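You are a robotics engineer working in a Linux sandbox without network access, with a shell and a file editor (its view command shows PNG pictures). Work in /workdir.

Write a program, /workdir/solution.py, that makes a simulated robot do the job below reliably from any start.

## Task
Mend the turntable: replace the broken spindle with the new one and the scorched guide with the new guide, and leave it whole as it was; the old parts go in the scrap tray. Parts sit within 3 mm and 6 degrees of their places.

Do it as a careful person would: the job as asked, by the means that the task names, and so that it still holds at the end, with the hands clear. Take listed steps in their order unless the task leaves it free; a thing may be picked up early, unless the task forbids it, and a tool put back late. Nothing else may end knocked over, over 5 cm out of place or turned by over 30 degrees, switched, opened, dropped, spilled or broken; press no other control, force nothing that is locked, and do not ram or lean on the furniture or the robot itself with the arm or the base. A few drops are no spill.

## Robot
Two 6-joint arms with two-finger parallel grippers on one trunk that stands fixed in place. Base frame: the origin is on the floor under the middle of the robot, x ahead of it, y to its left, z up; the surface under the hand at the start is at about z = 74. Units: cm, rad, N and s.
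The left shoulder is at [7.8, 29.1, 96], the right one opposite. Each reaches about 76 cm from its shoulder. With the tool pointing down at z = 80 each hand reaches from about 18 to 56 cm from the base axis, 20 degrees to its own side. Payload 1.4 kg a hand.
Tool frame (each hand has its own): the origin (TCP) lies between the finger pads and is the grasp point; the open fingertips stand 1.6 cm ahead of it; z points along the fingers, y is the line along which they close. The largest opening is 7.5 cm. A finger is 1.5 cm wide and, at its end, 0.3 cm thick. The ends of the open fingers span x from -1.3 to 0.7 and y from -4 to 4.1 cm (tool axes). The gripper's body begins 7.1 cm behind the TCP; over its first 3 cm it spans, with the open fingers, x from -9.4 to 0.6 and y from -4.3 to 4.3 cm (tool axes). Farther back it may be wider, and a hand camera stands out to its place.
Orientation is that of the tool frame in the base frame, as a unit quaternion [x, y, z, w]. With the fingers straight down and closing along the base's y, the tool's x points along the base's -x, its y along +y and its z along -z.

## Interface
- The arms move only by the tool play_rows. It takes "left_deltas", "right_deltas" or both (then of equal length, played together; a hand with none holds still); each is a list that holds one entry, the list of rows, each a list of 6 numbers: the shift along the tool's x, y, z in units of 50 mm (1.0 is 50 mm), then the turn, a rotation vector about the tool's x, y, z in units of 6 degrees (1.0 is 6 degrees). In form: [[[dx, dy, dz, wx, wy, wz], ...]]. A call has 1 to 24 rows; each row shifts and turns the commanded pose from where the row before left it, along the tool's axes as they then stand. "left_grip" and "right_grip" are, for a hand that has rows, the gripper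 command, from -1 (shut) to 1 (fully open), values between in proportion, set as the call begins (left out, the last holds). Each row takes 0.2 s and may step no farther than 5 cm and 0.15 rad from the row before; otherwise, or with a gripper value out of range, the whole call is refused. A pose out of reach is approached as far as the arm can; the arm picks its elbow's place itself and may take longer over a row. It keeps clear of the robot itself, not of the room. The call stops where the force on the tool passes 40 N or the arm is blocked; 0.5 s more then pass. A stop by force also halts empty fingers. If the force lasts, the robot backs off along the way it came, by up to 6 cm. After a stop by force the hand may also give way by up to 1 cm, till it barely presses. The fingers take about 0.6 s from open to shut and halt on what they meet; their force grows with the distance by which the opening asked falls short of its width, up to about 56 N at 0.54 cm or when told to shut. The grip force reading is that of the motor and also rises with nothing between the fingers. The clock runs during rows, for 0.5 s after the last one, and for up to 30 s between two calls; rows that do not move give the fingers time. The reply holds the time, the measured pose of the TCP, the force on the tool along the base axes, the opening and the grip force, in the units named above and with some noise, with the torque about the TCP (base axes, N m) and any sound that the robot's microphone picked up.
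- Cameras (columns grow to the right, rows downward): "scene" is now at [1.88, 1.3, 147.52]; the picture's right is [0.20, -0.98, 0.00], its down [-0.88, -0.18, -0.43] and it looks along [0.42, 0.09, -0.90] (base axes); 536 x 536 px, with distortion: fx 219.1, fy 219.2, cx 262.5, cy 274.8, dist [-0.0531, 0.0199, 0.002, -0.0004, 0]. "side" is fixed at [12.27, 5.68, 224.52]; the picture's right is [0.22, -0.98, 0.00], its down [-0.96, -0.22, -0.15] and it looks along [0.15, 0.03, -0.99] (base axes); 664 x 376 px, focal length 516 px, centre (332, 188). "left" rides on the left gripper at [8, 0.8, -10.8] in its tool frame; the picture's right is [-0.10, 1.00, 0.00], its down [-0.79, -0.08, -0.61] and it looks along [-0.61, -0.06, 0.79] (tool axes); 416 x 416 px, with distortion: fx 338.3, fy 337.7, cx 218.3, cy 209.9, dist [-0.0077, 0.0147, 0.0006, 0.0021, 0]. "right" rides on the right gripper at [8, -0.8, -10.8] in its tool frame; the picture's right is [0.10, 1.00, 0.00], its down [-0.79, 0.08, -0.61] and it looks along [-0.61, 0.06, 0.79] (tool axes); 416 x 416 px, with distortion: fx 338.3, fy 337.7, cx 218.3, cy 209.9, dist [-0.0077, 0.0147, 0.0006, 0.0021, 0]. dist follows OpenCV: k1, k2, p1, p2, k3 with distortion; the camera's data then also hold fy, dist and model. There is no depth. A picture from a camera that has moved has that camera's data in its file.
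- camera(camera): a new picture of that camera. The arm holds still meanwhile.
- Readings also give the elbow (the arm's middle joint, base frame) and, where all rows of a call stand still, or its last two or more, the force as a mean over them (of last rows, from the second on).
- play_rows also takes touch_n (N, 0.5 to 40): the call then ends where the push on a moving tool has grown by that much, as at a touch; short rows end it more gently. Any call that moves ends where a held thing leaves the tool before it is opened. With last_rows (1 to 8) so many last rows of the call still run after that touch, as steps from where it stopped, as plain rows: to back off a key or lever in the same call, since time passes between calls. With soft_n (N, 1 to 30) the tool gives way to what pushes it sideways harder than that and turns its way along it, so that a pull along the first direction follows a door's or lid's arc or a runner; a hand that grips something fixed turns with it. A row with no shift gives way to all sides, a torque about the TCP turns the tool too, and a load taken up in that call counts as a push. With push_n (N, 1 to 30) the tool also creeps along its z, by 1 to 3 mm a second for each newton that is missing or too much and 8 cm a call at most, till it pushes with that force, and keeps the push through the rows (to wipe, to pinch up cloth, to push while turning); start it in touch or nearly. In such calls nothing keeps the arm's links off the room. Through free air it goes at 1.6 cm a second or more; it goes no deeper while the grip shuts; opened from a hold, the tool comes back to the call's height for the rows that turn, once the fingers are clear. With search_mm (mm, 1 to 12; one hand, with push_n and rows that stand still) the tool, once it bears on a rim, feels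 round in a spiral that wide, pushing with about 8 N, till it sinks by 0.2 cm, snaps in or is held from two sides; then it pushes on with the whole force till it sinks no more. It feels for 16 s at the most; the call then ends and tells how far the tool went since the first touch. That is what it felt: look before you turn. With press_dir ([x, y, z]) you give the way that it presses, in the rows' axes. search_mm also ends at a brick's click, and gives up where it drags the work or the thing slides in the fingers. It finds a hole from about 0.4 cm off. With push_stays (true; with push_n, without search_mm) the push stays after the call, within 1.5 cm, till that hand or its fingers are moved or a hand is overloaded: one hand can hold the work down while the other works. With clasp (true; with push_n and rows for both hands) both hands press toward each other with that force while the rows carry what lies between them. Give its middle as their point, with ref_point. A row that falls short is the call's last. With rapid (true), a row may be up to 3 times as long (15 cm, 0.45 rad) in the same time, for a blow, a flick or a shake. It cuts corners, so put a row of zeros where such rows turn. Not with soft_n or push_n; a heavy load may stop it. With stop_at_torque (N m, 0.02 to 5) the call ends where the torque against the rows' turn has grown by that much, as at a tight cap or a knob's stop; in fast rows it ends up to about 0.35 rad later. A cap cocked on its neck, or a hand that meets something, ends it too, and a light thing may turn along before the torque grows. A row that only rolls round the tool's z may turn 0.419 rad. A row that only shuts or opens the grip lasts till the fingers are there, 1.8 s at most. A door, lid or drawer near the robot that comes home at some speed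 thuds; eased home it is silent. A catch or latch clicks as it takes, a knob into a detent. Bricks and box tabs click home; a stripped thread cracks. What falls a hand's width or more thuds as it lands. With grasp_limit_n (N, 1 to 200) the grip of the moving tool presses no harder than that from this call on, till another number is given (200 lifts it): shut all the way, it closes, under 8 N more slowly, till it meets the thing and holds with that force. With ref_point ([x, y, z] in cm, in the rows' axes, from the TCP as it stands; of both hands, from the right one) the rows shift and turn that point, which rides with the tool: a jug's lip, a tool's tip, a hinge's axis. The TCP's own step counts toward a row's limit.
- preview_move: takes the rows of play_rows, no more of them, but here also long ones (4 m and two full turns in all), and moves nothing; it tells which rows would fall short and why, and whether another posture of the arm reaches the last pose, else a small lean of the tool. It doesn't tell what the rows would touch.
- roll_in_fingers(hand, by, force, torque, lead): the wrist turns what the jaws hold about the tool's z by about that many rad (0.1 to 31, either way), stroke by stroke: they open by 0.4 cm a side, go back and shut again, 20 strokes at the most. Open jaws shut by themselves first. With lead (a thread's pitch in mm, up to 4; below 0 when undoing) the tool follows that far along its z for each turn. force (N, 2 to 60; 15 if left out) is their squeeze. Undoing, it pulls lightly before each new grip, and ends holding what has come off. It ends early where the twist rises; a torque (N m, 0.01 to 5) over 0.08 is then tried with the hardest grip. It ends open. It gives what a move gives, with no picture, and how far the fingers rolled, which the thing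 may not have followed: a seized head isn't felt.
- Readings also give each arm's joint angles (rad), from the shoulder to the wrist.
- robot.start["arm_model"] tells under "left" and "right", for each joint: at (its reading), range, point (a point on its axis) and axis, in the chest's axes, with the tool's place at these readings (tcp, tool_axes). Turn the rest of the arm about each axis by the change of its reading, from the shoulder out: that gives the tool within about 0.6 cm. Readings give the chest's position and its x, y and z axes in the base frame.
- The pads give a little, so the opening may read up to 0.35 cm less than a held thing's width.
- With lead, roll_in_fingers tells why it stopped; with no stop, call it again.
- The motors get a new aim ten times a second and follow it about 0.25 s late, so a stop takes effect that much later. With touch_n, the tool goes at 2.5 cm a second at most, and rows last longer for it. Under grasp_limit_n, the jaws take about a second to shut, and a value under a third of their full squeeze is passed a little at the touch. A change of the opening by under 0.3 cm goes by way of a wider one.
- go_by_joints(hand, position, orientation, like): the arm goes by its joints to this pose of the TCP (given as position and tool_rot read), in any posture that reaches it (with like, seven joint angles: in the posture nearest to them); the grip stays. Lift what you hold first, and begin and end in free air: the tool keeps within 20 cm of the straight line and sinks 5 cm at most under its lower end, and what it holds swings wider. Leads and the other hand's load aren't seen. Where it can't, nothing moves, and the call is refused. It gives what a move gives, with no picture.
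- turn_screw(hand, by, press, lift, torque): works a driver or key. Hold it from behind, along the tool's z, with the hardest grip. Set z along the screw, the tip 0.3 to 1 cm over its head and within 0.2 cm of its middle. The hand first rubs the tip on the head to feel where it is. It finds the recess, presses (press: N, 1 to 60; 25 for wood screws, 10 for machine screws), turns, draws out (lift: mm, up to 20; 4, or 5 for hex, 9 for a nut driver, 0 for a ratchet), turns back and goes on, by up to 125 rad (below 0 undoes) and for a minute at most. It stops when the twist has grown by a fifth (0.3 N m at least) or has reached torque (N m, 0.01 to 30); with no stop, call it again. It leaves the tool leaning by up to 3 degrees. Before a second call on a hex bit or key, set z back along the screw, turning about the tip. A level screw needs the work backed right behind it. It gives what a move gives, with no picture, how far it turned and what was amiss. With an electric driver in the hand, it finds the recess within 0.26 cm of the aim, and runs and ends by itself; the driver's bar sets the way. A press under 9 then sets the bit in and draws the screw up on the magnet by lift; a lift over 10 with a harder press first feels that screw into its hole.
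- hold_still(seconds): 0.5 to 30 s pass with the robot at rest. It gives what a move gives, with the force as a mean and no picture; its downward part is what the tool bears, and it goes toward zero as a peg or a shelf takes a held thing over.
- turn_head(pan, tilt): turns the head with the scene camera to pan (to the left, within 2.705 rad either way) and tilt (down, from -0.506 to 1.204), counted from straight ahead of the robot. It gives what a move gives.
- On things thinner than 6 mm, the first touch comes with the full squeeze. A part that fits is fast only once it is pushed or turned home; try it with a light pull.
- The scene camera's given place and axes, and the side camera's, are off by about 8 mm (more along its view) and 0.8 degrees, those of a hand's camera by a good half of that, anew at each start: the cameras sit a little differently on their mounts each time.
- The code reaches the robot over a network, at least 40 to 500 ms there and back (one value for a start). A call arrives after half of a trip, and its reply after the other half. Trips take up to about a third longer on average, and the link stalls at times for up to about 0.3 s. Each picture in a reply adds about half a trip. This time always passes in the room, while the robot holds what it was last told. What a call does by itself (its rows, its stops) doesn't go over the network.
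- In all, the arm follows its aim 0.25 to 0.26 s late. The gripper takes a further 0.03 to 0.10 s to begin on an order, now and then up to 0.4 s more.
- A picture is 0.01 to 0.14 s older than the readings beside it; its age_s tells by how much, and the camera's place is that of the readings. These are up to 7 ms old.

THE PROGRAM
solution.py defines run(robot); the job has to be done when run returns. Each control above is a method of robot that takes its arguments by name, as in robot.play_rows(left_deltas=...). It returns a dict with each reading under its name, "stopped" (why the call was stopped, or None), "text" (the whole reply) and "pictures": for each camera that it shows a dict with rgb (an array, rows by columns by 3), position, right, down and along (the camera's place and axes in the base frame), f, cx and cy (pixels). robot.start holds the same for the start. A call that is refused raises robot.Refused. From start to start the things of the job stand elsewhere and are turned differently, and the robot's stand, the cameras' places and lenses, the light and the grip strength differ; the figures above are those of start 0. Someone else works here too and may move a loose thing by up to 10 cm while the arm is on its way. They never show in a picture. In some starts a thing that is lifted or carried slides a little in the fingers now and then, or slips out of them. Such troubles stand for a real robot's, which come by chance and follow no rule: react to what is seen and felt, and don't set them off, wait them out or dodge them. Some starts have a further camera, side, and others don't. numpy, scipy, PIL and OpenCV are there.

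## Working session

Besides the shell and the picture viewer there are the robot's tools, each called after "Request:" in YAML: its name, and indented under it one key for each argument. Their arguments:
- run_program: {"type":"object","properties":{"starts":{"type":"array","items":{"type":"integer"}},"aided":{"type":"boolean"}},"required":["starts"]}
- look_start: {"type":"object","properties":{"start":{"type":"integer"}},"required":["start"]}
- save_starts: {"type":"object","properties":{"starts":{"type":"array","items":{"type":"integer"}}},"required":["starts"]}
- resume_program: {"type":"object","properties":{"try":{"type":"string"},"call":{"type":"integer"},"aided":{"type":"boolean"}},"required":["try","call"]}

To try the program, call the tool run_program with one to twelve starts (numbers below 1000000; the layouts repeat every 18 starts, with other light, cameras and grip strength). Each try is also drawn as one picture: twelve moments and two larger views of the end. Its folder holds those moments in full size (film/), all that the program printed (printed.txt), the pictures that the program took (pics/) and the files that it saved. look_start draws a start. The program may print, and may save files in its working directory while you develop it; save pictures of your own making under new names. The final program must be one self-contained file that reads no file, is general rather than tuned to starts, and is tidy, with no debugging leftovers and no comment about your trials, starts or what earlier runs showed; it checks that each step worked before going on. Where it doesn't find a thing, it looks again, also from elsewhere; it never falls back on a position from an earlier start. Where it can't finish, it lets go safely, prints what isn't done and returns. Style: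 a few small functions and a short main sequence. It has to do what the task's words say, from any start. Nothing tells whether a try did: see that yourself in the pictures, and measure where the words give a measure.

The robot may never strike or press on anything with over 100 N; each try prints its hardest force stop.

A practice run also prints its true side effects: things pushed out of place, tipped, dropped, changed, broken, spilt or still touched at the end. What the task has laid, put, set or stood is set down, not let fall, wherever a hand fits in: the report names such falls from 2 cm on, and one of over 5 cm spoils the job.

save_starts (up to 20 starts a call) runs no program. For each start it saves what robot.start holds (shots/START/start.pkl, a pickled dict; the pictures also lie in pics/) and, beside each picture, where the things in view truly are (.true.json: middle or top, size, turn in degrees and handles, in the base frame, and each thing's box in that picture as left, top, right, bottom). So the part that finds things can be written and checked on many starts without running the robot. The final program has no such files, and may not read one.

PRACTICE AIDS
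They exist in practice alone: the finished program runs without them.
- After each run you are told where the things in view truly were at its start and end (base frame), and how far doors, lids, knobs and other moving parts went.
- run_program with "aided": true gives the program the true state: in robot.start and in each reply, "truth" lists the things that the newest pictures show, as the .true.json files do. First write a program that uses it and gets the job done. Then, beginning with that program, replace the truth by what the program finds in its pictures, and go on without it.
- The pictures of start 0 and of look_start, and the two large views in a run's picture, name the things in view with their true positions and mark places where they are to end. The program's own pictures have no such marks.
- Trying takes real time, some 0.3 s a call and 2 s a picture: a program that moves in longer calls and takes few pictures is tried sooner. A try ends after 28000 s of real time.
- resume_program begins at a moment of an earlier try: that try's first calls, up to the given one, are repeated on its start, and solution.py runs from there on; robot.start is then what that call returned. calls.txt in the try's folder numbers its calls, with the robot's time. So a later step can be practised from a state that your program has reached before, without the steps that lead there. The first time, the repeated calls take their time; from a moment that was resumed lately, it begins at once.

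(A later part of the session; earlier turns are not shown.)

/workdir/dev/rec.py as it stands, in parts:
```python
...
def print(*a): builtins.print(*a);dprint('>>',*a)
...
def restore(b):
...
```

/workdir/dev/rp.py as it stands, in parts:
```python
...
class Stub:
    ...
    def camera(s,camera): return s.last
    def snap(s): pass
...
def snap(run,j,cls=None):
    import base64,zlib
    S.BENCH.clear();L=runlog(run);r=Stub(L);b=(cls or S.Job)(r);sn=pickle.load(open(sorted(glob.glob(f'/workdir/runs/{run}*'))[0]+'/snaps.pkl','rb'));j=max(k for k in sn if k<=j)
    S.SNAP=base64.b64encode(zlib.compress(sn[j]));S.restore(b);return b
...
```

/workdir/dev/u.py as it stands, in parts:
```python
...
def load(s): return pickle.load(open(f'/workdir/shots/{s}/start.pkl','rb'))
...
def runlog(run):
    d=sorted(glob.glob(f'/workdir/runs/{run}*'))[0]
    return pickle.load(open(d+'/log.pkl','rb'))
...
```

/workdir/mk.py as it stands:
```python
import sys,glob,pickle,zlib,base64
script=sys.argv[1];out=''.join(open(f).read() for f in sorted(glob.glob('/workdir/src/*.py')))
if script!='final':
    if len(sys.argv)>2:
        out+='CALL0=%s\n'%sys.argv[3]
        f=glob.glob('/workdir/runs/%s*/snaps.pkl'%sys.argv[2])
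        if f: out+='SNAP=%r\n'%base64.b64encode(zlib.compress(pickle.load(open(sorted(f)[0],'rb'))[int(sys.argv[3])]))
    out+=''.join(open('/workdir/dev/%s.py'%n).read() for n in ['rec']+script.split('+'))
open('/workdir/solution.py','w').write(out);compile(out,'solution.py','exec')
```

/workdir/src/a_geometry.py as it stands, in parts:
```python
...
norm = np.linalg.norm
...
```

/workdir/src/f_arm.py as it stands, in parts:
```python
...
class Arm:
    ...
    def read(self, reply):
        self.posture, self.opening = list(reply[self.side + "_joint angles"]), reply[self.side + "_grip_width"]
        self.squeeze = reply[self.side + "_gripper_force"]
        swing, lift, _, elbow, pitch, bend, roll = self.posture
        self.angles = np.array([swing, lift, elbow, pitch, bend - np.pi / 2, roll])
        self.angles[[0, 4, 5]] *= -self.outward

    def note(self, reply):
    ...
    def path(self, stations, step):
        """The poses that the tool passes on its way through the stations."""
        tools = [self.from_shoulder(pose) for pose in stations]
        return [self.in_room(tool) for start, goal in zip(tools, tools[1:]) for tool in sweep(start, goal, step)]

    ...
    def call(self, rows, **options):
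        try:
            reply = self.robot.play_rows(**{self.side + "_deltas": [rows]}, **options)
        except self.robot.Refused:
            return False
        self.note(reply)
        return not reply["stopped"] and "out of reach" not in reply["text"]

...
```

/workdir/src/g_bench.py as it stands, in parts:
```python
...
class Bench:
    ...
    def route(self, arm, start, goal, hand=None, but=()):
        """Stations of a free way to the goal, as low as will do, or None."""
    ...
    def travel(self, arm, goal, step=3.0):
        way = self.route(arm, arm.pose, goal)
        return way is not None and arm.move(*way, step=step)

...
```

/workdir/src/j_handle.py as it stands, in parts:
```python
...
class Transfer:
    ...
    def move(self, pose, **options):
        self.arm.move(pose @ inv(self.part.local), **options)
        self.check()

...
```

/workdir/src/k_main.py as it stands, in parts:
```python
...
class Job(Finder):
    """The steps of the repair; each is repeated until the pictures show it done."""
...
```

```bash
cd /workdir/dev && cat u.py | head -40; cat > t.py <<'E'
import glob,pickle,numpy as np,os
from multiprocessing import Pool
def one(f):
    L=pickle.load(open(f,'rb'));out=[];cur=None;z0=None
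    for i,(n,k,o) in enumerate(L):
        if n!='play_rows' or 'left_deltas' not in k: continue
        g=k.get('left_grip');w=o['left_grip_width'];z=o['left_position'][2]
        if g==-1 and k['grasp_limit_n']==200:
            if cur is None or cur['moves']: cur=dict(run=f.split('/')[2],i=i,shuts=[],moves=[],z0=z);out.append(cur)
            cur['shuts'].append((w,z-cur['z0']));cur['F']=o['left_gripper_force'];cur['held']=True
        elif g is not None and cur: cur['held']=False
        elif cur and cur['held']: cur['moves'].append(w)
    return out
fs=[f for f in sorted(glob.glob('../runs/0[5-8]*/log.pkl')) if int(f.split('/')[2][:3])>=56]
with Pool(4) as p: R=sum(p.map(one,fs),[])
pickle.dump(R,open('picks.pkl','wb'))
for r in sorted(R,key=lambda r:r['F']): print(r['run'].replace('_start','/'),r['i'],'T' if r['z0']<80 else 'B','F%.0f'%r['F'],' '.join('%.0f@%.0f'%(w*100,z*100) for w,z in r['shuts']),'|',' '.join('%.0f'%(100*w) for w in r['moves'][:4]),'..%.0f'%(100*r['moves'][max(-3,-len(r['moves']))]) if r['moves'] else '')
E
python t.py > o1.txt; wc -l o1.txt; cat o1.txt | cut -c1-90
```

```text
import numpy as np, cv2, json, pickle, glob, os
from scipy.spatial.transform import Rotation as Rot
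np.set_printoptions(precision=3,suppress=True,linewidth=170)
def load(s): return pickle.load(open(f'/workdir/shots/{s}/start.pkl','rb'))
def truth(s):
    seen={}
    for f in glob.glob(f'/workdir/shots/{s}/pics/*.true.json'):
        for t in json.load(open(f))['things']: seen[t['name']]=t
    return seen
def T(R,p):
    M=np.eye(4);M[:3,:3]=R;M[:3,3]=p;return M
def toolT(d,h): return T(Rot.from_quat(d[h+'_tool_rot']).as_matrix(),d[h+'_position'])
def camT(p):
    R=np.array([p['right'],p['down'],p['along']]).T
    return T(Rot.from_matrix(R).as_matrix(),p['position'])
def proj(p,X,C=None):
    C=camT(p) if C is None else C
    Y=(np.atleast_2d(X)-C[:3,3])@C[:3,:3]
    x,y=Y[:,0]/Y[:,2],Y[:,1]/Y[:,2]
    k1,k2,p1,p2,k3=p.get('dist',[0]*5)
    r=x*x+y*y;g=1+k1*r+k2*r*r+k3*r**3
    return np.c_[p['f']*(x*g+2*p1*x*y+p2*(r+2*x*x))+p['cx'],p.get('fy',p['f'])*(y*g+p1*(r+2*y*y)+2*p2*x*y)+p['cy']]
inv=np.linalg.inv
def sheet(ims,n,name,scale=1):
    ims=[cv2.resize(i,None,fx=scale,fy=scale,interpolation=cv2.INTER_CUBIC if scale>1 else cv2.INTER_AREA) if scale!=1 else i for i in ims]
    h=max(i.shape[0] for i in ims);w=max(i.shape[1] for i in ims)
    rows=(len(ims)+n-1)//n
    o=np.zeros((rows*h,n*w,3),np.uint8)
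    for k,i in enumerate(ims): o[k//n*h:k//n*h+i.shape[0],k%n*w:k%n*w+i.shape[1]]=i
    cv2.imwrite('/workdir/v/'+name+'.png',o)
def bgr(p): return np.ascontiguousarray(p['rgb'][:,:,::-1])
def runlog(run):
    d=sorted(glob.glob(f'/workdir/runs/{run}*'))[0]
    return pickle.load(open(d+'/log.pkl','rb'))
def pics(L): return [(c,p,o) for n,k,o in L if n=='camera' for c,p in o['pictures'].items()]
def ortho(p,c,z,half,res,C=None,img=None):
    n=int(2*half/res);g=(np.arange(n)-(n-1)/2)*res
    X=np.stack(np.broadcast_arrays(c[0]-g[:,None],c[1]-g[None,:],z),-1).reshape(-1,3)
    uv=proj(p,X,C).astype(np.float32).reshape(n,n,2)
    return cv2.remap(bgr(p) if img is None else img,uv[...,0],uv[...,1],cv2.INTER_CUBIC)
128 o1.txt
072/163 57 B F50 48@0 | 48 48 48 48 ..48
062/163 57 B F50 48@0 | 48 48 48 48 ..48
062/163 279 T F50 42@0 56@2 | 56 56 56 56 ..53
072/181 60 B F50 83@0 42@-5 | 42 42 42 42 ..42
072/163 277 B F50 81@0 45@-11 | 45 45 45 45 ..45
072/163 239 T F50 67@0 | 67 67 67 67 ..64
071/181 58 B F50 96@0 48@-1 | 48 48 48 48 ..48
072/181 268 T F50 67@0 | 64 64 64 64 ..64
071/181 301 T F50 45@0 58@-2 | 58 58 58 58 ..58
062/166 57 B F53 104@0 47@-19 | 47 47 47 47 ..47
080/2002 97 T F53 42@0 46@-5 43@-22 45@-23 42@-37 | 42 42 42 42 ..42
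078/2020 451 B F53 43@0 49@0 | 49 49 49 49 ..49
071/184 57 B F53 106@0 45@-16 | 45 45 45 43 ..43
071/184 248 T F53 55@0 | 55 55 40 40 ..40
078/2020 496 T F53 54@0 | 54 54 51 51 ..51
068/2002 56 B F53 45@0 42@-10 109@16 80@22 42@-8 | 43 43 43 43 ..43
078/2020 247 T F53 43@0 49@-3 | 49 49 49 49 ..46
078/2020 304 B F53 49@0 | 49 49 49 49 ..49
078/2020 392 T F53 41@0 86@-4 57@-3 | 57 57 57 57 ..57
080/2002 56 B F53 42@0 42@-10 102@23 45@-2 | 45 45 67 53 ..43
062/166 287 B F53 51@0 | 51 51 51 51 ..51
078/2020 551 B F53 41@0 46@0 95@23 76@23 49@12 | 49 49 49 49 ..49
078/2020 57 B F53 86@0 46@-31 | 43 43 46 46 ..46
062/166 240 T F54 49@0 | 49 49 49 49 ..49
058/161 257 T F54 96@0 84@2 41@13 | 41 41 41 41 ..41
071/179 57 B F54 48@0 | 48 48 48 48 ..48
058/161 57 B F54 46@0 75@16 64@19 | 61 61 61 61 ..61
071/179 239 T F54 55@0 | 55 55 55 55 ..55
071/179 277 B F54 55@0 | 55 55 55 55 ..55
058/151 58 B F54 49@0 | 49 49 49 49 ..49
062/170 250 T F55 57@0 | 57 57 57 57 ..57
062/170 57 B F55 49@0 | 49 49 49 49 ..49
058/152 59 B F55 43@0 106@11 48@13 | 48 48 48 48 ..48
062/169 54 B F55 55@0 | 55 55 55 55 ..55
062/169 234 T F55 42@0 48@-3 | 48 48 48 48 ..48
058/152 238 T F55 55@0 | 55 55 55 55 ..55
062/170 300 T F55 68@0 | 68 68 68 68 ..68
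058/151 295 B F55 51@0 | 51 51 51 51 ..51
058/151 249 T F55 43@0 57@6 | 57 57 57 43 ..43
062/170 271 T F55 84@0 76@4 42@6 | 42 53 57 46 ..46
071/190 333 T F56 91@0 81@2 42@20 | 42 42 42 42 ..42
071/190 55 B F56 88@0 53@-7 | 52 52 52 52 ..52
058/172 407 B F56 78@0 66@0 | 66 66 66 66 ..66
058/172 488 T F56 42@0 57@3 | 57 57 57 57 ..54
058/172 55 B F56 93@0 48@-19 | 48 48 48 39 ..39
071/180 279 T F56 57@0 | 57 57 57 55 ..55
058/172 366 B F56 57@0 | 57 57 57 57 ..57
062/162 245 T F56 53@0 | 53 53 53 53 ..53
058/172 281 T F56 45@0 90@-9 51@3 | 51 51 51 51 ..51
058/172 332 B F56 57@0 | 57 57 57 57 ..57
062/162 60 B F56 40@0 42@-21 88@-9 65@-5 | 65 65 65 65 ..65
071/180 62 B F56 42@0 71@17 | 67 67 67 69 ..69
062/168 59 B F56 46@0 41@-15 43@-21 41@-32 100@-7 41@41 41@25 46@16 49@9 | 49 49 49 49 ..4
058/167 369 B F56 46@0 48@-4 | 48 48 48 48 ..48
072/176 57 B F56 41@0 41@-1 46@-2 41@-17 41@-34 | 41 41 43 43 ..43
071/185 294 T F57 53@0 | 53 53 53 53 ..53
071/194 281 T F57 45@0 79@-2 67@5 | 65 65 65 65 ..65
071/176 56 B F57 43@0 43@-8 43@-14 43@-23 41@-38 | 41 41 41 41 ..41
071/194 56 B F57 63@0 | 63 63 63 63 ..63
072/176 430 T F57 49@0 | 49 49 49 49 ..49
057/149 584 B F57 64@0 | 64 64 64 64 ..64
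058/167 276 T F57 52@0 | 52 52 52 52 ..52
058/167 445 B F57 56@0 | 56 56 56 54 ..54
062/168 300 T F57 49@0 | 49 49 49 49 ..49
058/158 286 T F57 57@0 | 54 54 54 42 ..42
058/167 57 B F57 48@0 | 48 48 48 42 ..42
058/167 324 B F57 56@0 | 60 60 60 60 ..60
071/185 64 B F57 53@0 | 53 53 53 53 ..53
071/176 351 T F57 54@0 | 54 54 54 54 ..54
071/185 271 T F57 56@0 | 56 56 56 56 ..56
058/153 328 B F57 43@0 43@3 43@-11 40@-23 50@-11 | 50 50 50 50 ..50
058/167 408 T F57 54@0 | 54 54 54 54 ..54
062/171 56 B F57 53@0 | 53 53 53 53 ..53
062/175 240 T F57 57@0 | 57 57 57 57 ..57
080/2013 300 T F57 56@0 | 56 56 53 53 ..53
057/149 537 T F58 48@0 | 48 48 48 48 ..48
058/158 58 B F58 45@0 45@-15 87@19 42@-18 | 42 42 42 42 ..42
071/177 361 B F58 53@0 | 53 53 53 53 ..53
058/153 425 T F58 101@0 40@13 | 40 40 40 40 ..40
071/177 312 T F58 86@0 63@2 | 59 59 59 59 ..59
058/153 66 B F58 50@0 | 50 50 50 50 ..50
058/153 464 B F58 50@0 | 50 50 50 50 ..50
062/175 59 B F58 44@0 52@10 | 52 52 52 52 ..52
080/2013 60 B F58 38@0 42@-1 42@-9 77@25 42@-15 | 42 42 42 42 ..42
058/153 247 T F58 54@0 | 54 54 54 54 ..54
062/165 55 B F58 90@0 42@-34 | 42 42 42 42 ..42
062/165 237 T F58 57@0 | 57 57 57 57 ..57
071/177 57 B F58 89@0 76@3 46@-26 | 46 46 46 46 ..46
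080/2031 58 B F58 65@0 | 65 65 43 43 ..43
058/153 283 B F58 50@0 | 50 50 50 50 ..50
058/157 366 B F58 51@0 | 51 51 51 51 ..51
058/159 61 B F58 48@0 | 48 44 44 44 ..44
068/2001 58 B F58 112@0 42@-23 | 42 42 42 42 ..42
062/171 240 T F58 53@0 | 53 53 53 53 ..53
071/183 56 B F58 44@0 83@28 81@29 47@9 | 47 47 47 47 ..47
080/2031 278 T F58 50@0 | 50 50 50 50 ..49
058/157 323 T F58 45@0 53@3 | 53 53 53 53 ..53
058/159 295 B F58 55@0 | 55 55 55 55 ..55
058/157 59 B F58 48@0 | 48 48 48 48 ..48
062/165 284 B F58 48@0 | 48 48 48 48 ..48
071/183 263 T F58 47@0 | 47 47 47 47 ..47
080/2013 348 B F58 45@0 56@1 | 56 56 56 56 ..53
058/159 257 T F59 48@0 | 48 48 48 48 ..48
058/160 63 B F59 84@0 42@-24 | 42 42 42 42 ..42
058/156 287 T F59 50@0 | 50 50 50 50 ..50
058/156 336 B F59 48@0 | 48 48 48 48 ..48
062/174 55 B F59 42@0 51@13 | 48 48 48 48 ..48
058/156 56 B F59 42@0 42@-4 104@28 39@2 | 42 42 42 42 ..42
062/173 59 B F59 40@0 47@4 | 48 48 48 48 ..47
062/173 242 T F59 40@0 50@-1 | 50 50 50 50 ..49
080/2032 65 B F59 47@0 | 47 47 47 47 ..47
062/174 239 T F59 69@0 | 66 66 57 54 ..54
058/155 56 B F59 46@0 46@-4 97@16 76@11 51@7 | 51 51 51 51 ..51
058/155 246 T F59 54@0 | 54 54 54 54 ..54
058/160 287 T F59 84@0 53@7 | 0 0 ..0
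080/2032 253 T F59 42@0 52@-1 | 0 0 0 ..0
058/156 402 T F59 53@0 | 53 53 42 42 ..42
071/178 243 T F59 50@0 | 50 50 50 50 ..50
080/2032 281 T F59 39@0 44@-1 52@1 | 52 52 52 52 ..39
058/160 309 T F59 53@0 | 53 53 49 49 ..49
071/178 58 B F60 53@0 | 53 53 53 53 ..53
071/182 341 B F60 51@0 | 51 55 55 55 ..55
071/182 290 T F60 51@0 | 51 51 51 51 ..51
071/182 56 B F60 121@0 39@-38 | 39 39 43 43 ..43
072/182 56 B F60 121@0 39@-22 | 39 39 39 39 ..39
072/182 248 T F60 86@0 74@0 39@21 | 39 39 39 39 ..39
062/164 257 T F60 55@0 | 53 53 53 53 ..53
062/164 58 B F60 43@0 91@30 82@36 43@5 | 43 43 43 43 ..43
```

```bash
cd /workdir && awk '/===== replace_guide/{f=1} f' runs/080_start2002/dbg.txt | grep "new guide OK" | cut -c1-150 | tail -4; cat > dev/z2.py <<'E'
def main(r):
    b=Job(r);restore(b);part=b.platter;arm=part.holder
    def show(s):
        o=r.camera(camera='scene');t=[t for t in o['truth'] if t['name']==part.name]
        print(s,o['t'],[(t['centre'],t['tilt'],t['yaw']) for t in t],part.point,arm.opening,arm.squeeze)
    for i in range(3): show('still');arm.note(r.hold_still(seconds=8))
    goal=pickle.loads(G)
    way=b.route(arm,arm.pose,goal);P=arm.path([arm.pose,*way],7.)
    for p in P: arm.move(p,step=1.5);show('go')
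E
cd dev && python - <<'E'
from rp import *
b=snap('080_start2002',72)
s=open('/workdir/dev/z2.py').read();open('/workdir/dev/z2.py','w').write('G=%r\n'%pickle.dumps(b.left.pose)+s)
L=runlog('080_start2002')
for i in (71,72):
    R=np.array(L[i][1]['left_deltas'][0]);print(np.linalg.norm(R[:,:3],axis=1).round(2)*5,(R[:,3:]*6).round(1).T,sep='\n')
E
cd ..; python mk.py z2 080_start2002 70
```

```text
   pic 316 l new guide OK* 0.61/76 chi 2 [46.16 -5.53 80.55] yaw 59.5 tilt 3.4 rel [-1.08  1.74  1.53] TRUE [47.4, 45.1, 74.7] -67.0 0
   pic 328 l new guide OK 0.81/136 chi 1 [46.44 44.94 74.68] yaw 53.4 tilt 1.4  TRUE [47.4, 45.1, 74.7] -67.0 0
   pic 331 l new guide OK 0.82/119 chi 1 [46.4  44.87 74.69] yaw 53.6 tilt 1.3  TRUE [47.4, 45.1, 74.7] -67.0 0
   pic 334 l new guide OK 0.76/115 chi 0 [46.4  44.86 74.69] yaw 53.6 tilt 1.2  TRUE [47.4, 45.1, 74.7] -67.0 0
[0.45 1.8  1.6  1.6  1.6  1.55 1.55 1.7  1.7  1.65 1.65 1.65 1.6  1.5  1.5  1.5  1.45 1.5  1.6  1.75 1.7  1.45 1.4  1.4 ]
[[-1.   2.9 -0.1 -0.1 -0.1 -0.2 -0.2 -0.2 -0.2 -0.2 -0.3 -0.3 -0.3 -0.3 -0.3 -0.3 -0.4 -0.8 -1.4 -1.9 -0.3 -0.2 -0.3 -0.3]
 [-0.1 -0.1 -0.4 -0.3 -0.3 -0.3 -0.3 -0.4 -0.4 -0.4 -0.4 -0.4 -0.4 -0.3 -0.3 -0.3 -0.3  0.   0.5  1.  -0.1 -0.1 -0.1 -0.1]
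 [ 0.8 -0.2  0.1  0.1  0.1  0.1  0.1  0.2  0.2  0.2  0.2  0.2  0.2  0.3  0.2  0.2  0.2  0.1  0.  -0.2  0.   0.   0.  -0. ]]
[1.4  1.4  1.4  1.55 1.55 1.55 1.6  1.6  1.6  1.45 1.5  1.5  1.55 1.55 1.6  1.9  1.25 1.25 0.   0.   1.05]
[[-0.3 -0.3 -0.3 -0.2 -0.2 -0.2 -0.2 -0.2 -0.2 -0.2 -0.2 -0.2 -0.2 -0.2 -0.2  0.  -0.  -0.  -0.  -0.  -1.4]
 [-0.1 -0.1 -0.1 -0.1 -0.1 -0.1 -0.1 -0.1 -0.1 -0.1 -0.1 -0.1 -0.1 -0.1 -0.1 -0.2  0.   0.   0.   0.  -1.1]
 [-0.  -0.1 -0.1 -0.1 -0.2 -0.2 -0.2 -0.2 -0.2 -0.2 -0.2 -0.2 -0.2 -0.3 -0.3  0.1 -0.  -0.   0.   0.  -0.1]]
```

Request:
resume_program:
  try: "080_start2002"
  call: 70
  aided: true

```text
start 2002: the program ran to its end; ended at 159 s after 3 calls; force stops 0; side effects: tt platter is still touched; picture: runs/081_start2002/film.png
truly, at the start (base frame, cm): new guide middle [52.1, 22.5, 74.7], turned -71.0 degrees; glass platter middle [48.0, -7.0, 81.1], turned -90.0 degrees; new spindle middle [31.6, -26.2, 75.4], turned -121.0 degrees; scorched guide middle [48.0, -7.0, 79.2], turned -40.0 degrees; scrap top [54.5, -39.0, 74.4], turned -90.0 degrees; drilled block middle [36.5, -32.0, 74.8], turned -90.0 degrees; first new guide wheel middle [54.6, 14.9, 74.7], turned to -0.0 degrees (shut 0.0, open 360.0); scrap tray middle [54.5, -39.0, 75.5], turned -90.0 degrees
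truly, at the end (base frame, cm): new guide middle [52.1, 22.5, 74.7], turned -71.0 degrees; glass platter middle [48.2, -6.9, 85.0], turned -88.0 degrees; new spindle middle [31.6, -26.2, 75.4], turned -121.0 degrees; broken spindle middle [48.3, -7.2, 79.0], turned -90.0 degrees; scorched guide middle [48.1, -6.8, 79.2], turned -39.0 degrees; scrap top [54.5, -39.0, 74.4], turned -90.0 degrees; third scorched guide wheel middle [40.6, -9.7, 79.2], turned to -21.8 degrees (shut 0.0, open 360.0); first scorched guide wheel middle [54.3, -11.8, 79.2], turned to -6.0 degrees (shut 0.0, open 360.0); drilled block middle [36.5, -32.0, 74.8], turned -90.0 degrees; third new guide wheel middle [44.2, 24.1, 74.7], turned to -0.0 degrees (shut 0.0, open 360.0); scrap tray middle [54.5, -39.0, 75.5], turned -90.0 degrees; leaflet middle [81.6, 0.1, 87.3], turned -84.0 degrees
truly, parts that move: first new guide wheel turns from 0 (shut) to 360 (open) degrees: -0 at the start, -0 to -0 on the way, -0 at the end; third new guide wheel turns from 0 (shut) to 360 (open) degrees: -0 at the start, -0 to -0 on the way, -0 at the end; third scorched guide wheel turns from 0 (shut) to 360 (open) degrees: -21.8 at the start, -21.8 to -21.8 on the way, -21.8 at the end; first scorched guide wheel turns from 0 (shut) to 360 (open) degrees: -6 at the start, -6 to -6 on the way, -6 at the end
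EXC KeyError('t')
```

```bash
cd /workdir && sed -i "s/print(s,o\['t'\],/print(s,/" dev/z2.py && python mk.py z2 080_start2002 70
```

```text
(no output)
```

Request:
resume_program:
  try: "080_start2002"
  call: 70
  aided: true

```text
start 2002: the program ran to its end; ended at 232 s after 36 calls; force stops 0; side effects: tt platter is still touched; picture: runs/082_start2002/film.png
truly, at the start (base frame, cm): new guide middle [52.1, 22.5, 74.7], turned -71.0 degrees; glass platter middle [48.0, -7.0, 81.1], turned -90.0 degrees; new spindle middle [31.6, -26.2, 75.4], turned -121.0 degrees; scorched guide middle [48.0, -7.0, 79.2], turned -40.0 degrees; scrap top [54.5, -39.0, 74.4], turned -90.0 degrees; drilled block middle [36.5, -32.0, 74.8], turned -90.0 degrees; first new guide wheel middle [54.6, 14.9, 74.7], turned to -0.0 degrees (shut 0.0, open 360.0); scrap tray middle [54.5, -39.0, 75.5], turned -90.0 degrees
truly, at the end (base frame, cm): new guide middle [52.1, 22.5, 74.7], turned -71.0 degrees; glass platter middle [44.4, 47.9, 80.7], turned -79.0 degrees; new spindle middle [31.6, -26.2, 75.4], turned -121.0 degrees; broken spindle middle [48.3, -7.2, 79.0], turned -90.0 degrees; scorched guide middle [48.1, -6.8, 79.2], turned -39.0 degrees; scrap top [54.5, -39.0, 74.4], turned -90.0 degrees; drilled block middle [36.5, -32.0, 74.8], turned -90.0 degrees; scrap tray middle [54.5, -39.0, 75.5], turned -90.0 degrees; third new guide wheel middle [44.2, 24.1, 74.7], turned to -0.0 degrees (shut 0.0, open 360.0); third scorched guide wheel middle [40.6, -9.7, 79.2], turned to -21.8 degrees (shut 0.0, open 360.0); first scorched guide wheel middle [54.3, -11.8, 79.2], turned to -6.0 degrees (shut 0.0, open 360.0)
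truly, parts that move: first new guide wheel turns from 0 (shut) to 360 (open) degrees: -0 at the start, -0 to -0 on the way, -0 at the end; third scorched guide wheel turns from 0 (shut) to 360 (open) degrees: -21.8 at the start, -21.8 to -21.8 on the way, -21.8 at the end; first scorched guide wheel turns from 0 (shut) to 360 (open) degrees: -6 at the start, -6 to -6 on the way, -6 at the end; third new guide wheel turns from 0 (shut) to 360 (open) degrees: -0 at the start, -0 to -0 on the way, -0 at the end
still [([48.2, -6.9, 85.0], 0, -88.0)] [47.48 -7.14 86.31] 0.45 53.2
still [([48.2, -6.8, 85.0], 0, -88.0)] [47.63 -7.16 86.53] 0.45 53.0
still [([48.3, -6.8, 85.0], 0, -88.0)] [47.58 -7.12 86.44] 0.45 53.4
go [([48.3, -6.8, 85.0], 0, -88.0)] [47.65 -7.04 86.44] 0.45 53.6
go [([48.6, -2.4, 85.2], 2, -88.0)] [47.81 -2.84 86.59] 0.45 53.3
go [([47.7, 2.2, 84.9], 2, -87.0)] [46.94  1.84 86.28] 0.45 52.9
go [([47.6, 7.0, 84.8], 2, -86.0)] [46.79  6.54 86.11] 0.45 52.9
go [([47.2, 11.3, 84.6], 1, -85.0)] [46.54 11.01 85.98] 0.45 52.4
go [([47.1, 15.8, 84.4], 2, -85.0)] [46.3  15.59 85.6 ] 0.45 53.2
go [([45.7, 20.3, 84.0], 1, -84.0)] [44.96 20.07 85.28] 0.45 52.8
go [([46.6, 25.0, 84.7], 3, -83.0)] [45.74 24.63 85.86] 0.45 53.3
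go [([45.5, 29.3, 84.0], 2, -83.0)] [44.7 29.  85.1] 0.45 53.7
go [([45.6, 33.8, 83.8], 2, -82.0)] [44.71 33.55 84.9 ] 0.45 52.7
go [([45.1, 38.5, 83.9], 3, -81.0)] [44.21 38.16 84.9 ] 0.45 53.3
go [([45.0, 43.0, 83.9], 3, -80.0)] [44.15 42.66 84.72] 0.45 53.4
go [([44.3, 47.8, 83.7], 3, -80.0)] [43.4  47.41 84.46] 0.45 53.2
go [([44.4, 47.9, 80.7], 3, -79.0)] [43.52 47.45 81.48] 0.45 53.2
```

```bash
cd /workdir && python - <<'E'
s=open('dev/z2.py').read();s=s[:s.index("    for i in range(3)")]+'''    goal=pickle.loads(G);home=arm.pose
    for i in range(4):
        b.travel(arm,goal,1.5);show('there');b.travel(arm,home,1.5);show('back')
        if arm.opening<.2: break
'''
open('dev/z2.py','w').write(s)
E
python mk.py z2 080_start2002 70
```

```text
(no output)
```

Request:
resume_program:
  try: "080_start2002"
  call: 70
  aided: true

```text
start 2002: the program ran to its end; ended at 182 s after 9 calls; force stops 0; side effects: none; picture: runs/083_start2002/film.png
truly, at the start (base frame, cm): new guide middle [52.1, 22.5, 74.7], turned -71.0 degrees; glass platter middle [48.0, -7.0, 81.1], turned -90.0 degrees; new spindle middle [31.6, -26.2, 75.4], turned -121.0 degrees; scorched guide middle [48.0, -7.0, 79.2], turned -40.0 degrees; scrap top [54.5, -39.0, 74.4], turned -90.0 degrees; drilled block middle [36.5, -32.0, 74.8], turned -90.0 degrees; first new guide wheel middle [54.6, 14.9, 74.7], turned to -0.0 degrees (shut 0.0, open 360.0); scrap tray middle [54.5, -39.0, 75.5], turned -90.0 degrees
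truly, at the end (base frame, cm): new guide middle [54.9, 18.5, 74.7], turned -69.0 degrees; glass platter middle [56.1, 23.1, 76.1], turned -55.0 degrees; new spindle middle [31.6, -26.2, 75.4], turned -121.0 degrees; broken spindle middle [48.3, -7.2, 79.0], turned -90.0 degrees; scorched guide middle [48.1, -6.8, 79.2], turned -39.0 degrees; scrap top [54.5, -39.0, 74.4], turned -90.0 degrees; third new guide wheel middle [47.0, 19.8, 74.7], turned to 17.8 degrees (shut 0.0, open 360.0); drilled block middle [36.5, -32.0, 74.8], turned -90.0 degrees; third scorched guide wheel middle [40.6, -9.7, 79.2], turned to -21.8 degrees (shut 0.0, open 360.0); first scorched guide wheel middle [54.3, -11.8, 79.2], turned to -6.0 degrees (shut 0.0, open 360.0); scrap tray middle [54.5, -39.0, 75.5], turned -90.0 degrees; leaflet middle [81.6, 0.1, 87.3], turned -84.0 degrees
truly, parts that move: first new guide wheel turns from 0 (shut) to 360 (open) degrees: -0 at the start, -0 to -0 on the way, -0 at the end; third scorched guide wheel turns from 0 (shut) to 360 (open) degrees: -21.8 at the start, -21.8 to -21.8 on the way, -21.8 at the end; first scorched guide wheel turns from 0 (shut) to 360 (open) degrees: -6 at the start, -6 to -6 on the way, -6 at the end; third new guide wheel turns from 0 (shut) to 360 (open) degrees: -0 at the start, -1.9 to 17.8 on the way, 17.8 at the end
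there [([44.9, 47.7, 77.7], 12, -80.0)] [43.95 47.08 82.43] 0.58 53.4
back [([56.1, 23.1, 76.1], 5, -55.0)] [49.58  6.7  89.63] 0.0 38.8
```

View /workdir/runs/083_start2002/film.png

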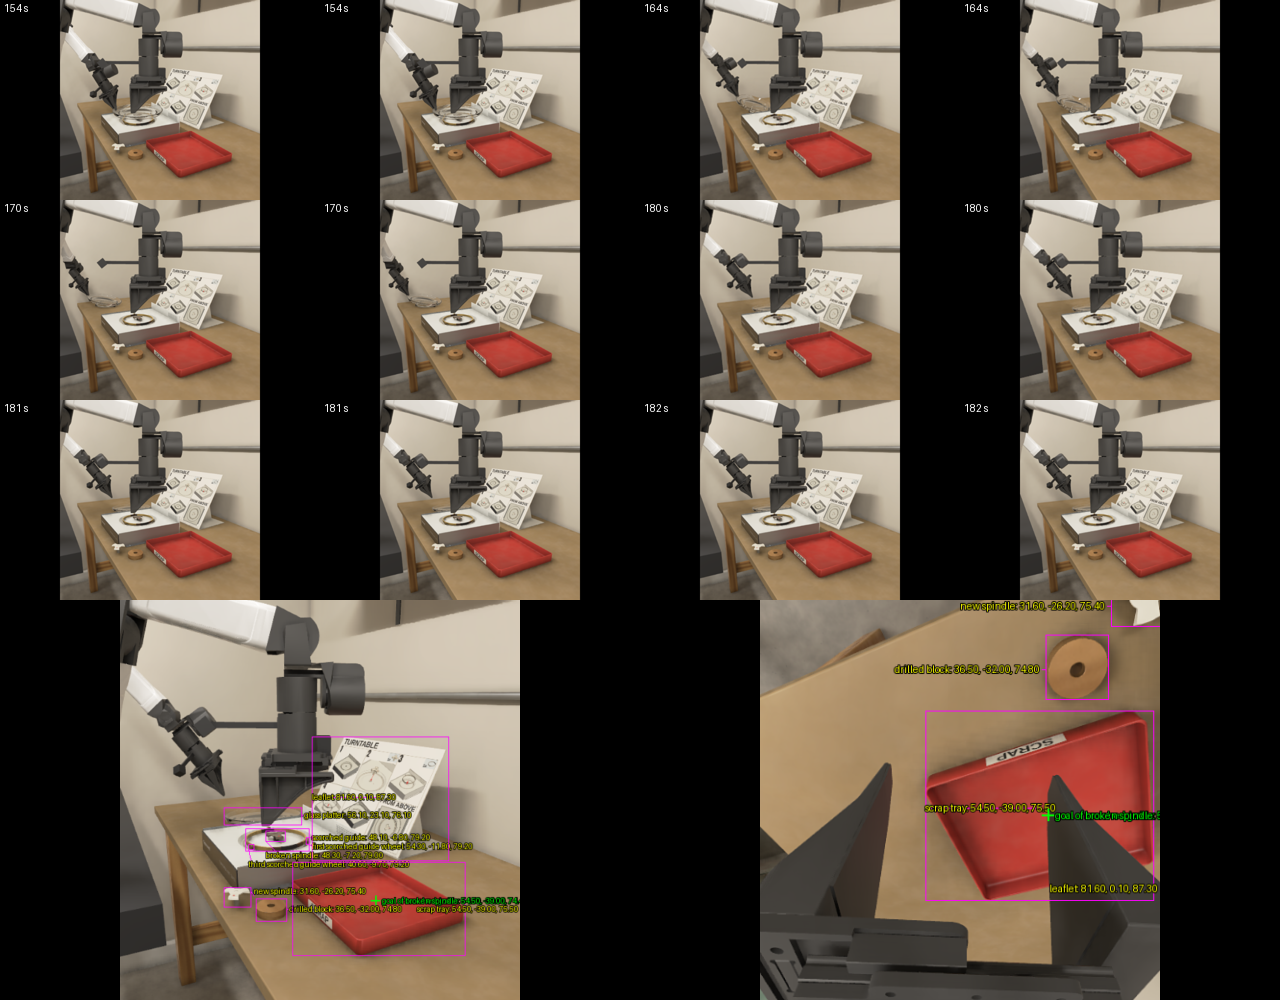

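```bash
cd /workdir/dev && python - <<'E'
from u import *
for run in ('083_start2002','080_start2002'):
  L=runlog(run)
  for i,(n,k,o) in enumerate(L):
    if 70<=i<=75 and n=='play_rows': print(i,len(k['left_deltas'][0]),o['t'],o['left_position'],o['left_grip_width'],o['left_gripper_force'],o['left_contact_force'],o['left_ft_torque'],o['stopped'],o.get('heard'))
E
```

```text
73 24 164.3 [36.35, 32.2, 85.38] 0.67 53.0 [-4.7, -2.5, -4.3] [0.33, 0.36, 0.11] None None
74 21 169.5 [33.68, 54.1, 81.85] 0.58 53.4 [0.0, 1.0, -4.9] [0.13, 0.4, -0.02] None None
70 9 156.7 [38.65, -0.21, 86.89] 0.45 53.2 [1.6, -1.9, -4.6] [0.47, 0.54, 0.03] None None
71 24 162.8 [35.93, 32.39, 85.3] 0.67 52.6 [-2.8, -2.2, -4.8] [0.34, 0.34, 0.13] None None
72 21 168.1 [33.16, 54.35, 81.31] 0.53 52.7 [-1.5, -1.8, -3.9] [0.26, 0.41, -0.02] None None
73 14 172.0 [33.38, 54.93, 78.23] 0.43 53.3 [0.1, 0.4, -3.6] [0.15, 0.38, -0.02] None None
74 19 176.8 [33.18, 53.41, 76.21] 0.37 52.6 [-2.6, -2.7, 3.3] [0.18, 0.23, -0.03] None None
75 6 178.9 [33.12, 53.47, 76.21] 0.37 53.0 [-1.0, -2.0, 2.0] [0.06, 0.05, 0.04] None None
```

```bash
cd /workdir/dev && python - <<'E'
from u import *
L=runlog('080_start2002')
s=open('z2.py').read();s=s[:s.index("    goal=pickle")]+'''    rows=ROWS
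    for a,c in ((0,6),(6,15),(15,24)):
        arm.call(rows[a:c]);show(c)
'''
open('z2.py','w').write('ROWS=%r\n'%L[71][1]['left_deltas'][0]+s)
E
cd ..; python mk.py z2 080_start2002 70
```

```text
(no output)
```

Request:
resume_program:
  try: "080_start2002"
  call: 70
  aided: true

```text
start 2002: the program ran to its end; ended at 168 s after 8 calls; force stops 0; side effects: tt platter is still touched; picture: runs/084_start2002/film.png
truly, at the start (base frame, cm): new guide middle [52.1, 22.5, 74.7], turned -71.0 degrees; glass platter middle [48.0, -7.0, 81.1], turned -90.0 degrees; new spindle middle [31.6, -26.2, 75.4], turned -121.0 degrees; scorched guide middle [48.0, -7.0, 79.2], turned -40.0 degrees; scrap top [54.5, -39.0, 74.4], turned -90.0 degrees; drilled block middle [36.5, -32.0, 74.8], turned -90.0 degrees; first new guide wheel middle [54.6, 14.9, 74.7], turned to -0.0 degrees (shut 0.0, open 360.0); scrap tray middle [54.5, -39.0, 75.5], turned -90.0 degrees
truly, at the end (base frame, cm): new guide middle [52.1, 22.5, 74.7], turned -71.0 degrees; glass platter middle [45.7, 25.8, 83.8], turned -83.0 degrees; new spindle middle [31.6, -26.2, 75.4], turned -121.0 degrees; broken spindle middle [48.3, -7.2, 79.0], turned -90.0 degrees; scorched guide middle [48.1, -6.8, 79.2], turned -39.0 degrees; scrap top [54.5, -39.0, 74.4], turned -90.0 degrees; third new guide wheel middle [44.2, 24.1, 74.7], turned to -0.0 degrees (shut 0.0, open 360.0); drilled block middle [36.5, -32.0, 74.8], turned -90.0 degrees; scrap tray middle [54.5, -39.0, 75.5], turned -90.0 degrees; third scorched guide wheel middle [40.6, -9.7, 79.2], turned to -21.8 degrees (shut 0.0, open 360.0); first scorched guide wheel middle [54.3, -11.8, 79.2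], turned to -6.0 degrees (shut 0.0, open 360.0)
truly, parts that move: first new guide wheel turns from 0 (shut) to 360 (open) degrees: -0 at the start, -0 to -0 on the way, -0 at the end; third scorched guide wheel turns from 0 (shut) to 360 (open) degrees: -21.8 at the start, -21.8 to -21.8 on the way, -21.8 at the end; first scorched guide wheel turns from 0 (shut) to 360 (open) degrees: -6 at the start, -6 to -6 on the way, -6 at the end; third new guide wheel turns from 0 (shut) to 360 (open) degrees: -0 at the start, -0 to -0 on the way, -0 at the end
6 [([48.4, 0.7, 85.0], 2, -87.0)] [47.58  0.46 86.33] 0.45 53.0
15 [([47.2, 14.1, 84.6], 2, -85.0)] [46.53 14.1  85.85] 0.45 53.4
24 [([45.7, 25.8, 83.8], 0, -83.0)] [45.02 25.7  84.88] 0.45 53.0
```

```bash
cd /workdir/dev && python - <<'E'
s=open('z2.py').read();s=s[s.index('def main'):s.index("    rows=ROWS")]+'''    u=arm.command[2,:3]/5
    for a in (1,2,3,4):
        arm.call([[*(u*a*s),0,0,0] for s in (1,0,-1,0)]);show('bob %d'%a)
        if abs(arm.opening-.45)>.1: break
        arm.call([[0,0,0,s*a*2/6,0,0] for s in (1,0,-1,-1,0,1)]);show('tilt %d'%(2*a))
        if abs(arm.opening-.45)>.1: break
'''
open('z2.py','w').write(s)
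E
cd ..; python mk.py z2 080_start2002 70; grep -B14 ">> scorched" runs/080_start2002/dbg.txt | cut -c1-170 | tail -9
```

```text
#212 t465 r to [43.1 -1.1 82.5] err [-0.15 -0.29 -0.15] [-0.3  0.2 -0. ] trim 4 Fz 0.1 w 1.86   
#213 t467 r to [43.1 -1.1 82.5] err [ 0.07 -0.07  0.13] [ 0.1 -0.1 -0. ] trim 3 Fz -0.2 w 1.86   
   pic 215 r scorched guide OK 0.95/63 chi 8 [47.38 -7.07 79.47] yaw 81.5 tilt 0.4 rel [0.07 0.18 0.44] TRUE [48.1, -6.8, 79.2] -39.0 0
#216 t471 r to [43.4 -0.9 80.8] err [-0.08 -0.37 -0.18] [-0.4  0.3 -0.1] trim 3 Fz -0.3 w 1.86   
#217 t473 r to [43.4 -0.9 80.8] err [ 0.12 -0.02  0.12] [ 0.1 -0.1 -0.2] trim 2 Fz 0.4 w 1.86   
#219 t479 r to [43.5 -0.8 83.9] err [-0.05  0.05 -0.2 ] [-0.1  0.2  0. ] trim 4 Fz -0.4 w 0.42   
   pic 221 r scorched guide OK 0.98/50 chi 1 [47.57 -6.88 82.26] yaw 82.6 tilt 0.7 rel [0.27 0.37 3.23] TRUE [48.3, -6.7, 82.1] -37.0 1
#223 t487 r to [ 50.8 -32.5  79.6] err [-3.37 14.41  6.29] [ 0.  -0.3  3.4] trim 0 Fz -0.1 w 0.0  STOP stopped in row 17 (right hand): the held thing left the tool; the c
>> scorched guide: it is not between the fingers; trying again
```

Request:
resume_program:
  try: "080_start2002"
  call: 70
  aided: true

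```text
start 2002: the program ran to its end; ended at 180 s after 18 calls; force stops 0; side effects: tt platter is still touched; picture: runs/085_start2002/film.png
truly, at the start (base frame, cm): new guide middle [52.1, 22.5, 74.7], turned -71.0 degrees; glass platter middle [48.0, -7.0, 81.1], turned -90.0 degrees; new spindle middle [31.6, -26.2, 75.4], turned -121.0 degrees; scorched guide middle [48.0, -7.0, 79.2], turned -40.0 degrees; scrap top [54.5, -39.0, 74.4], turned -90.0 degrees; drilled block middle [36.5, -32.0, 74.8], turned -90.0 degrees; first new guide wheel middle [54.6, 14.9, 74.7], turned to -0.0 degrees (shut 0.0, open 360.0); scrap tray middle [54.5, -39.0, 75.5], turned -90.0 degrees
truly, at the end (base frame, cm): new guide middle [52.1, 22.5, 74.7], turned -71.0 degrees; glass platter middle [46.2, -5.0, 81.8], turned -88.0 degrees; new spindle middle [31.6, -26.2, 75.4], turned -121.0 degrees; scorched guide middle [48.1, -6.8, 79.2], turned -39.0 degrees; scrap top [54.5, -39.0, 74.4], turned -90.0 degrees; third scorched guide wheel middle [40.6, -9.7, 79.2], turned to -21.8 degrees (shut 0.0, open 360.0); drilled block middle [36.5, -32.0, 74.8], turned -90.0 degrees; third new guide wheel middle [44.2, 24.1, 74.7], turned to -0.0 degrees (shut 0.0, open 360.0); scrap tray middle [54.5, -39.0, 75.5], turned -90.0 degrees; leaflet middle [81.6, 0.1, 87.3], turned -84.0 degrees
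truly, parts that move: first new guide wheel turns from 0 (shut) to 360 (open) degrees: -0 at the start, -0 to -0 on the way, -0 at the end; third scorched guide wheel turns from 0 (shut) to 360 (open) degrees: -21.8 at the start, -21.8 to -21.8 on the way, -21.8 at the end; first scorched guide wheel turns from 0 (shut) to 360 (open) degrees: -6 at the start, -6 to -6 on the way, -6 at the end; third new guide wheel turns from 0 (shut) to 360 (open) degrees: -0 at the start, -0 to -0 on the way, -0 at the end
bob 1 [([48.2, -6.9, 85.0], 0, -88.0)] [47.58 -7.12 86.37] 0.45 53.0
tilt 2 [([48.5, -7.1, 85.6], 1, -88.0)] [47.83 -7.39 86.97] 0.45 53.4
bob 2 [([48.5, -7.1, 85.5], 1, -88.0)] [47.82 -7.34 86.86] 0.45 53.0
tilt 4 [([48.5, -6.9, 85.5], 1, -88.0)] [47.66 -7.05 86.55] 0.45 53.6
bob 3 [([48.8, -7.2, 86.4], 2, -88.0)] [47.98 -7.3  87.57] 0.45 52.7
tilt 6 [([48.6, -7.0, 85.1], 1, -87.0)] [47.16 -6.54 85.42] 0.45 52.9
bob 4 [([48.7, -7.1, 87.3], 2, -88.0)] [47.85 -7.26 88.4 ] 0.45 52.9
tilt 8 [([46.2, -5.0, 81.8], 6, -88.0)] [45.57 -5.35 82.72] 0.45 52.9
```

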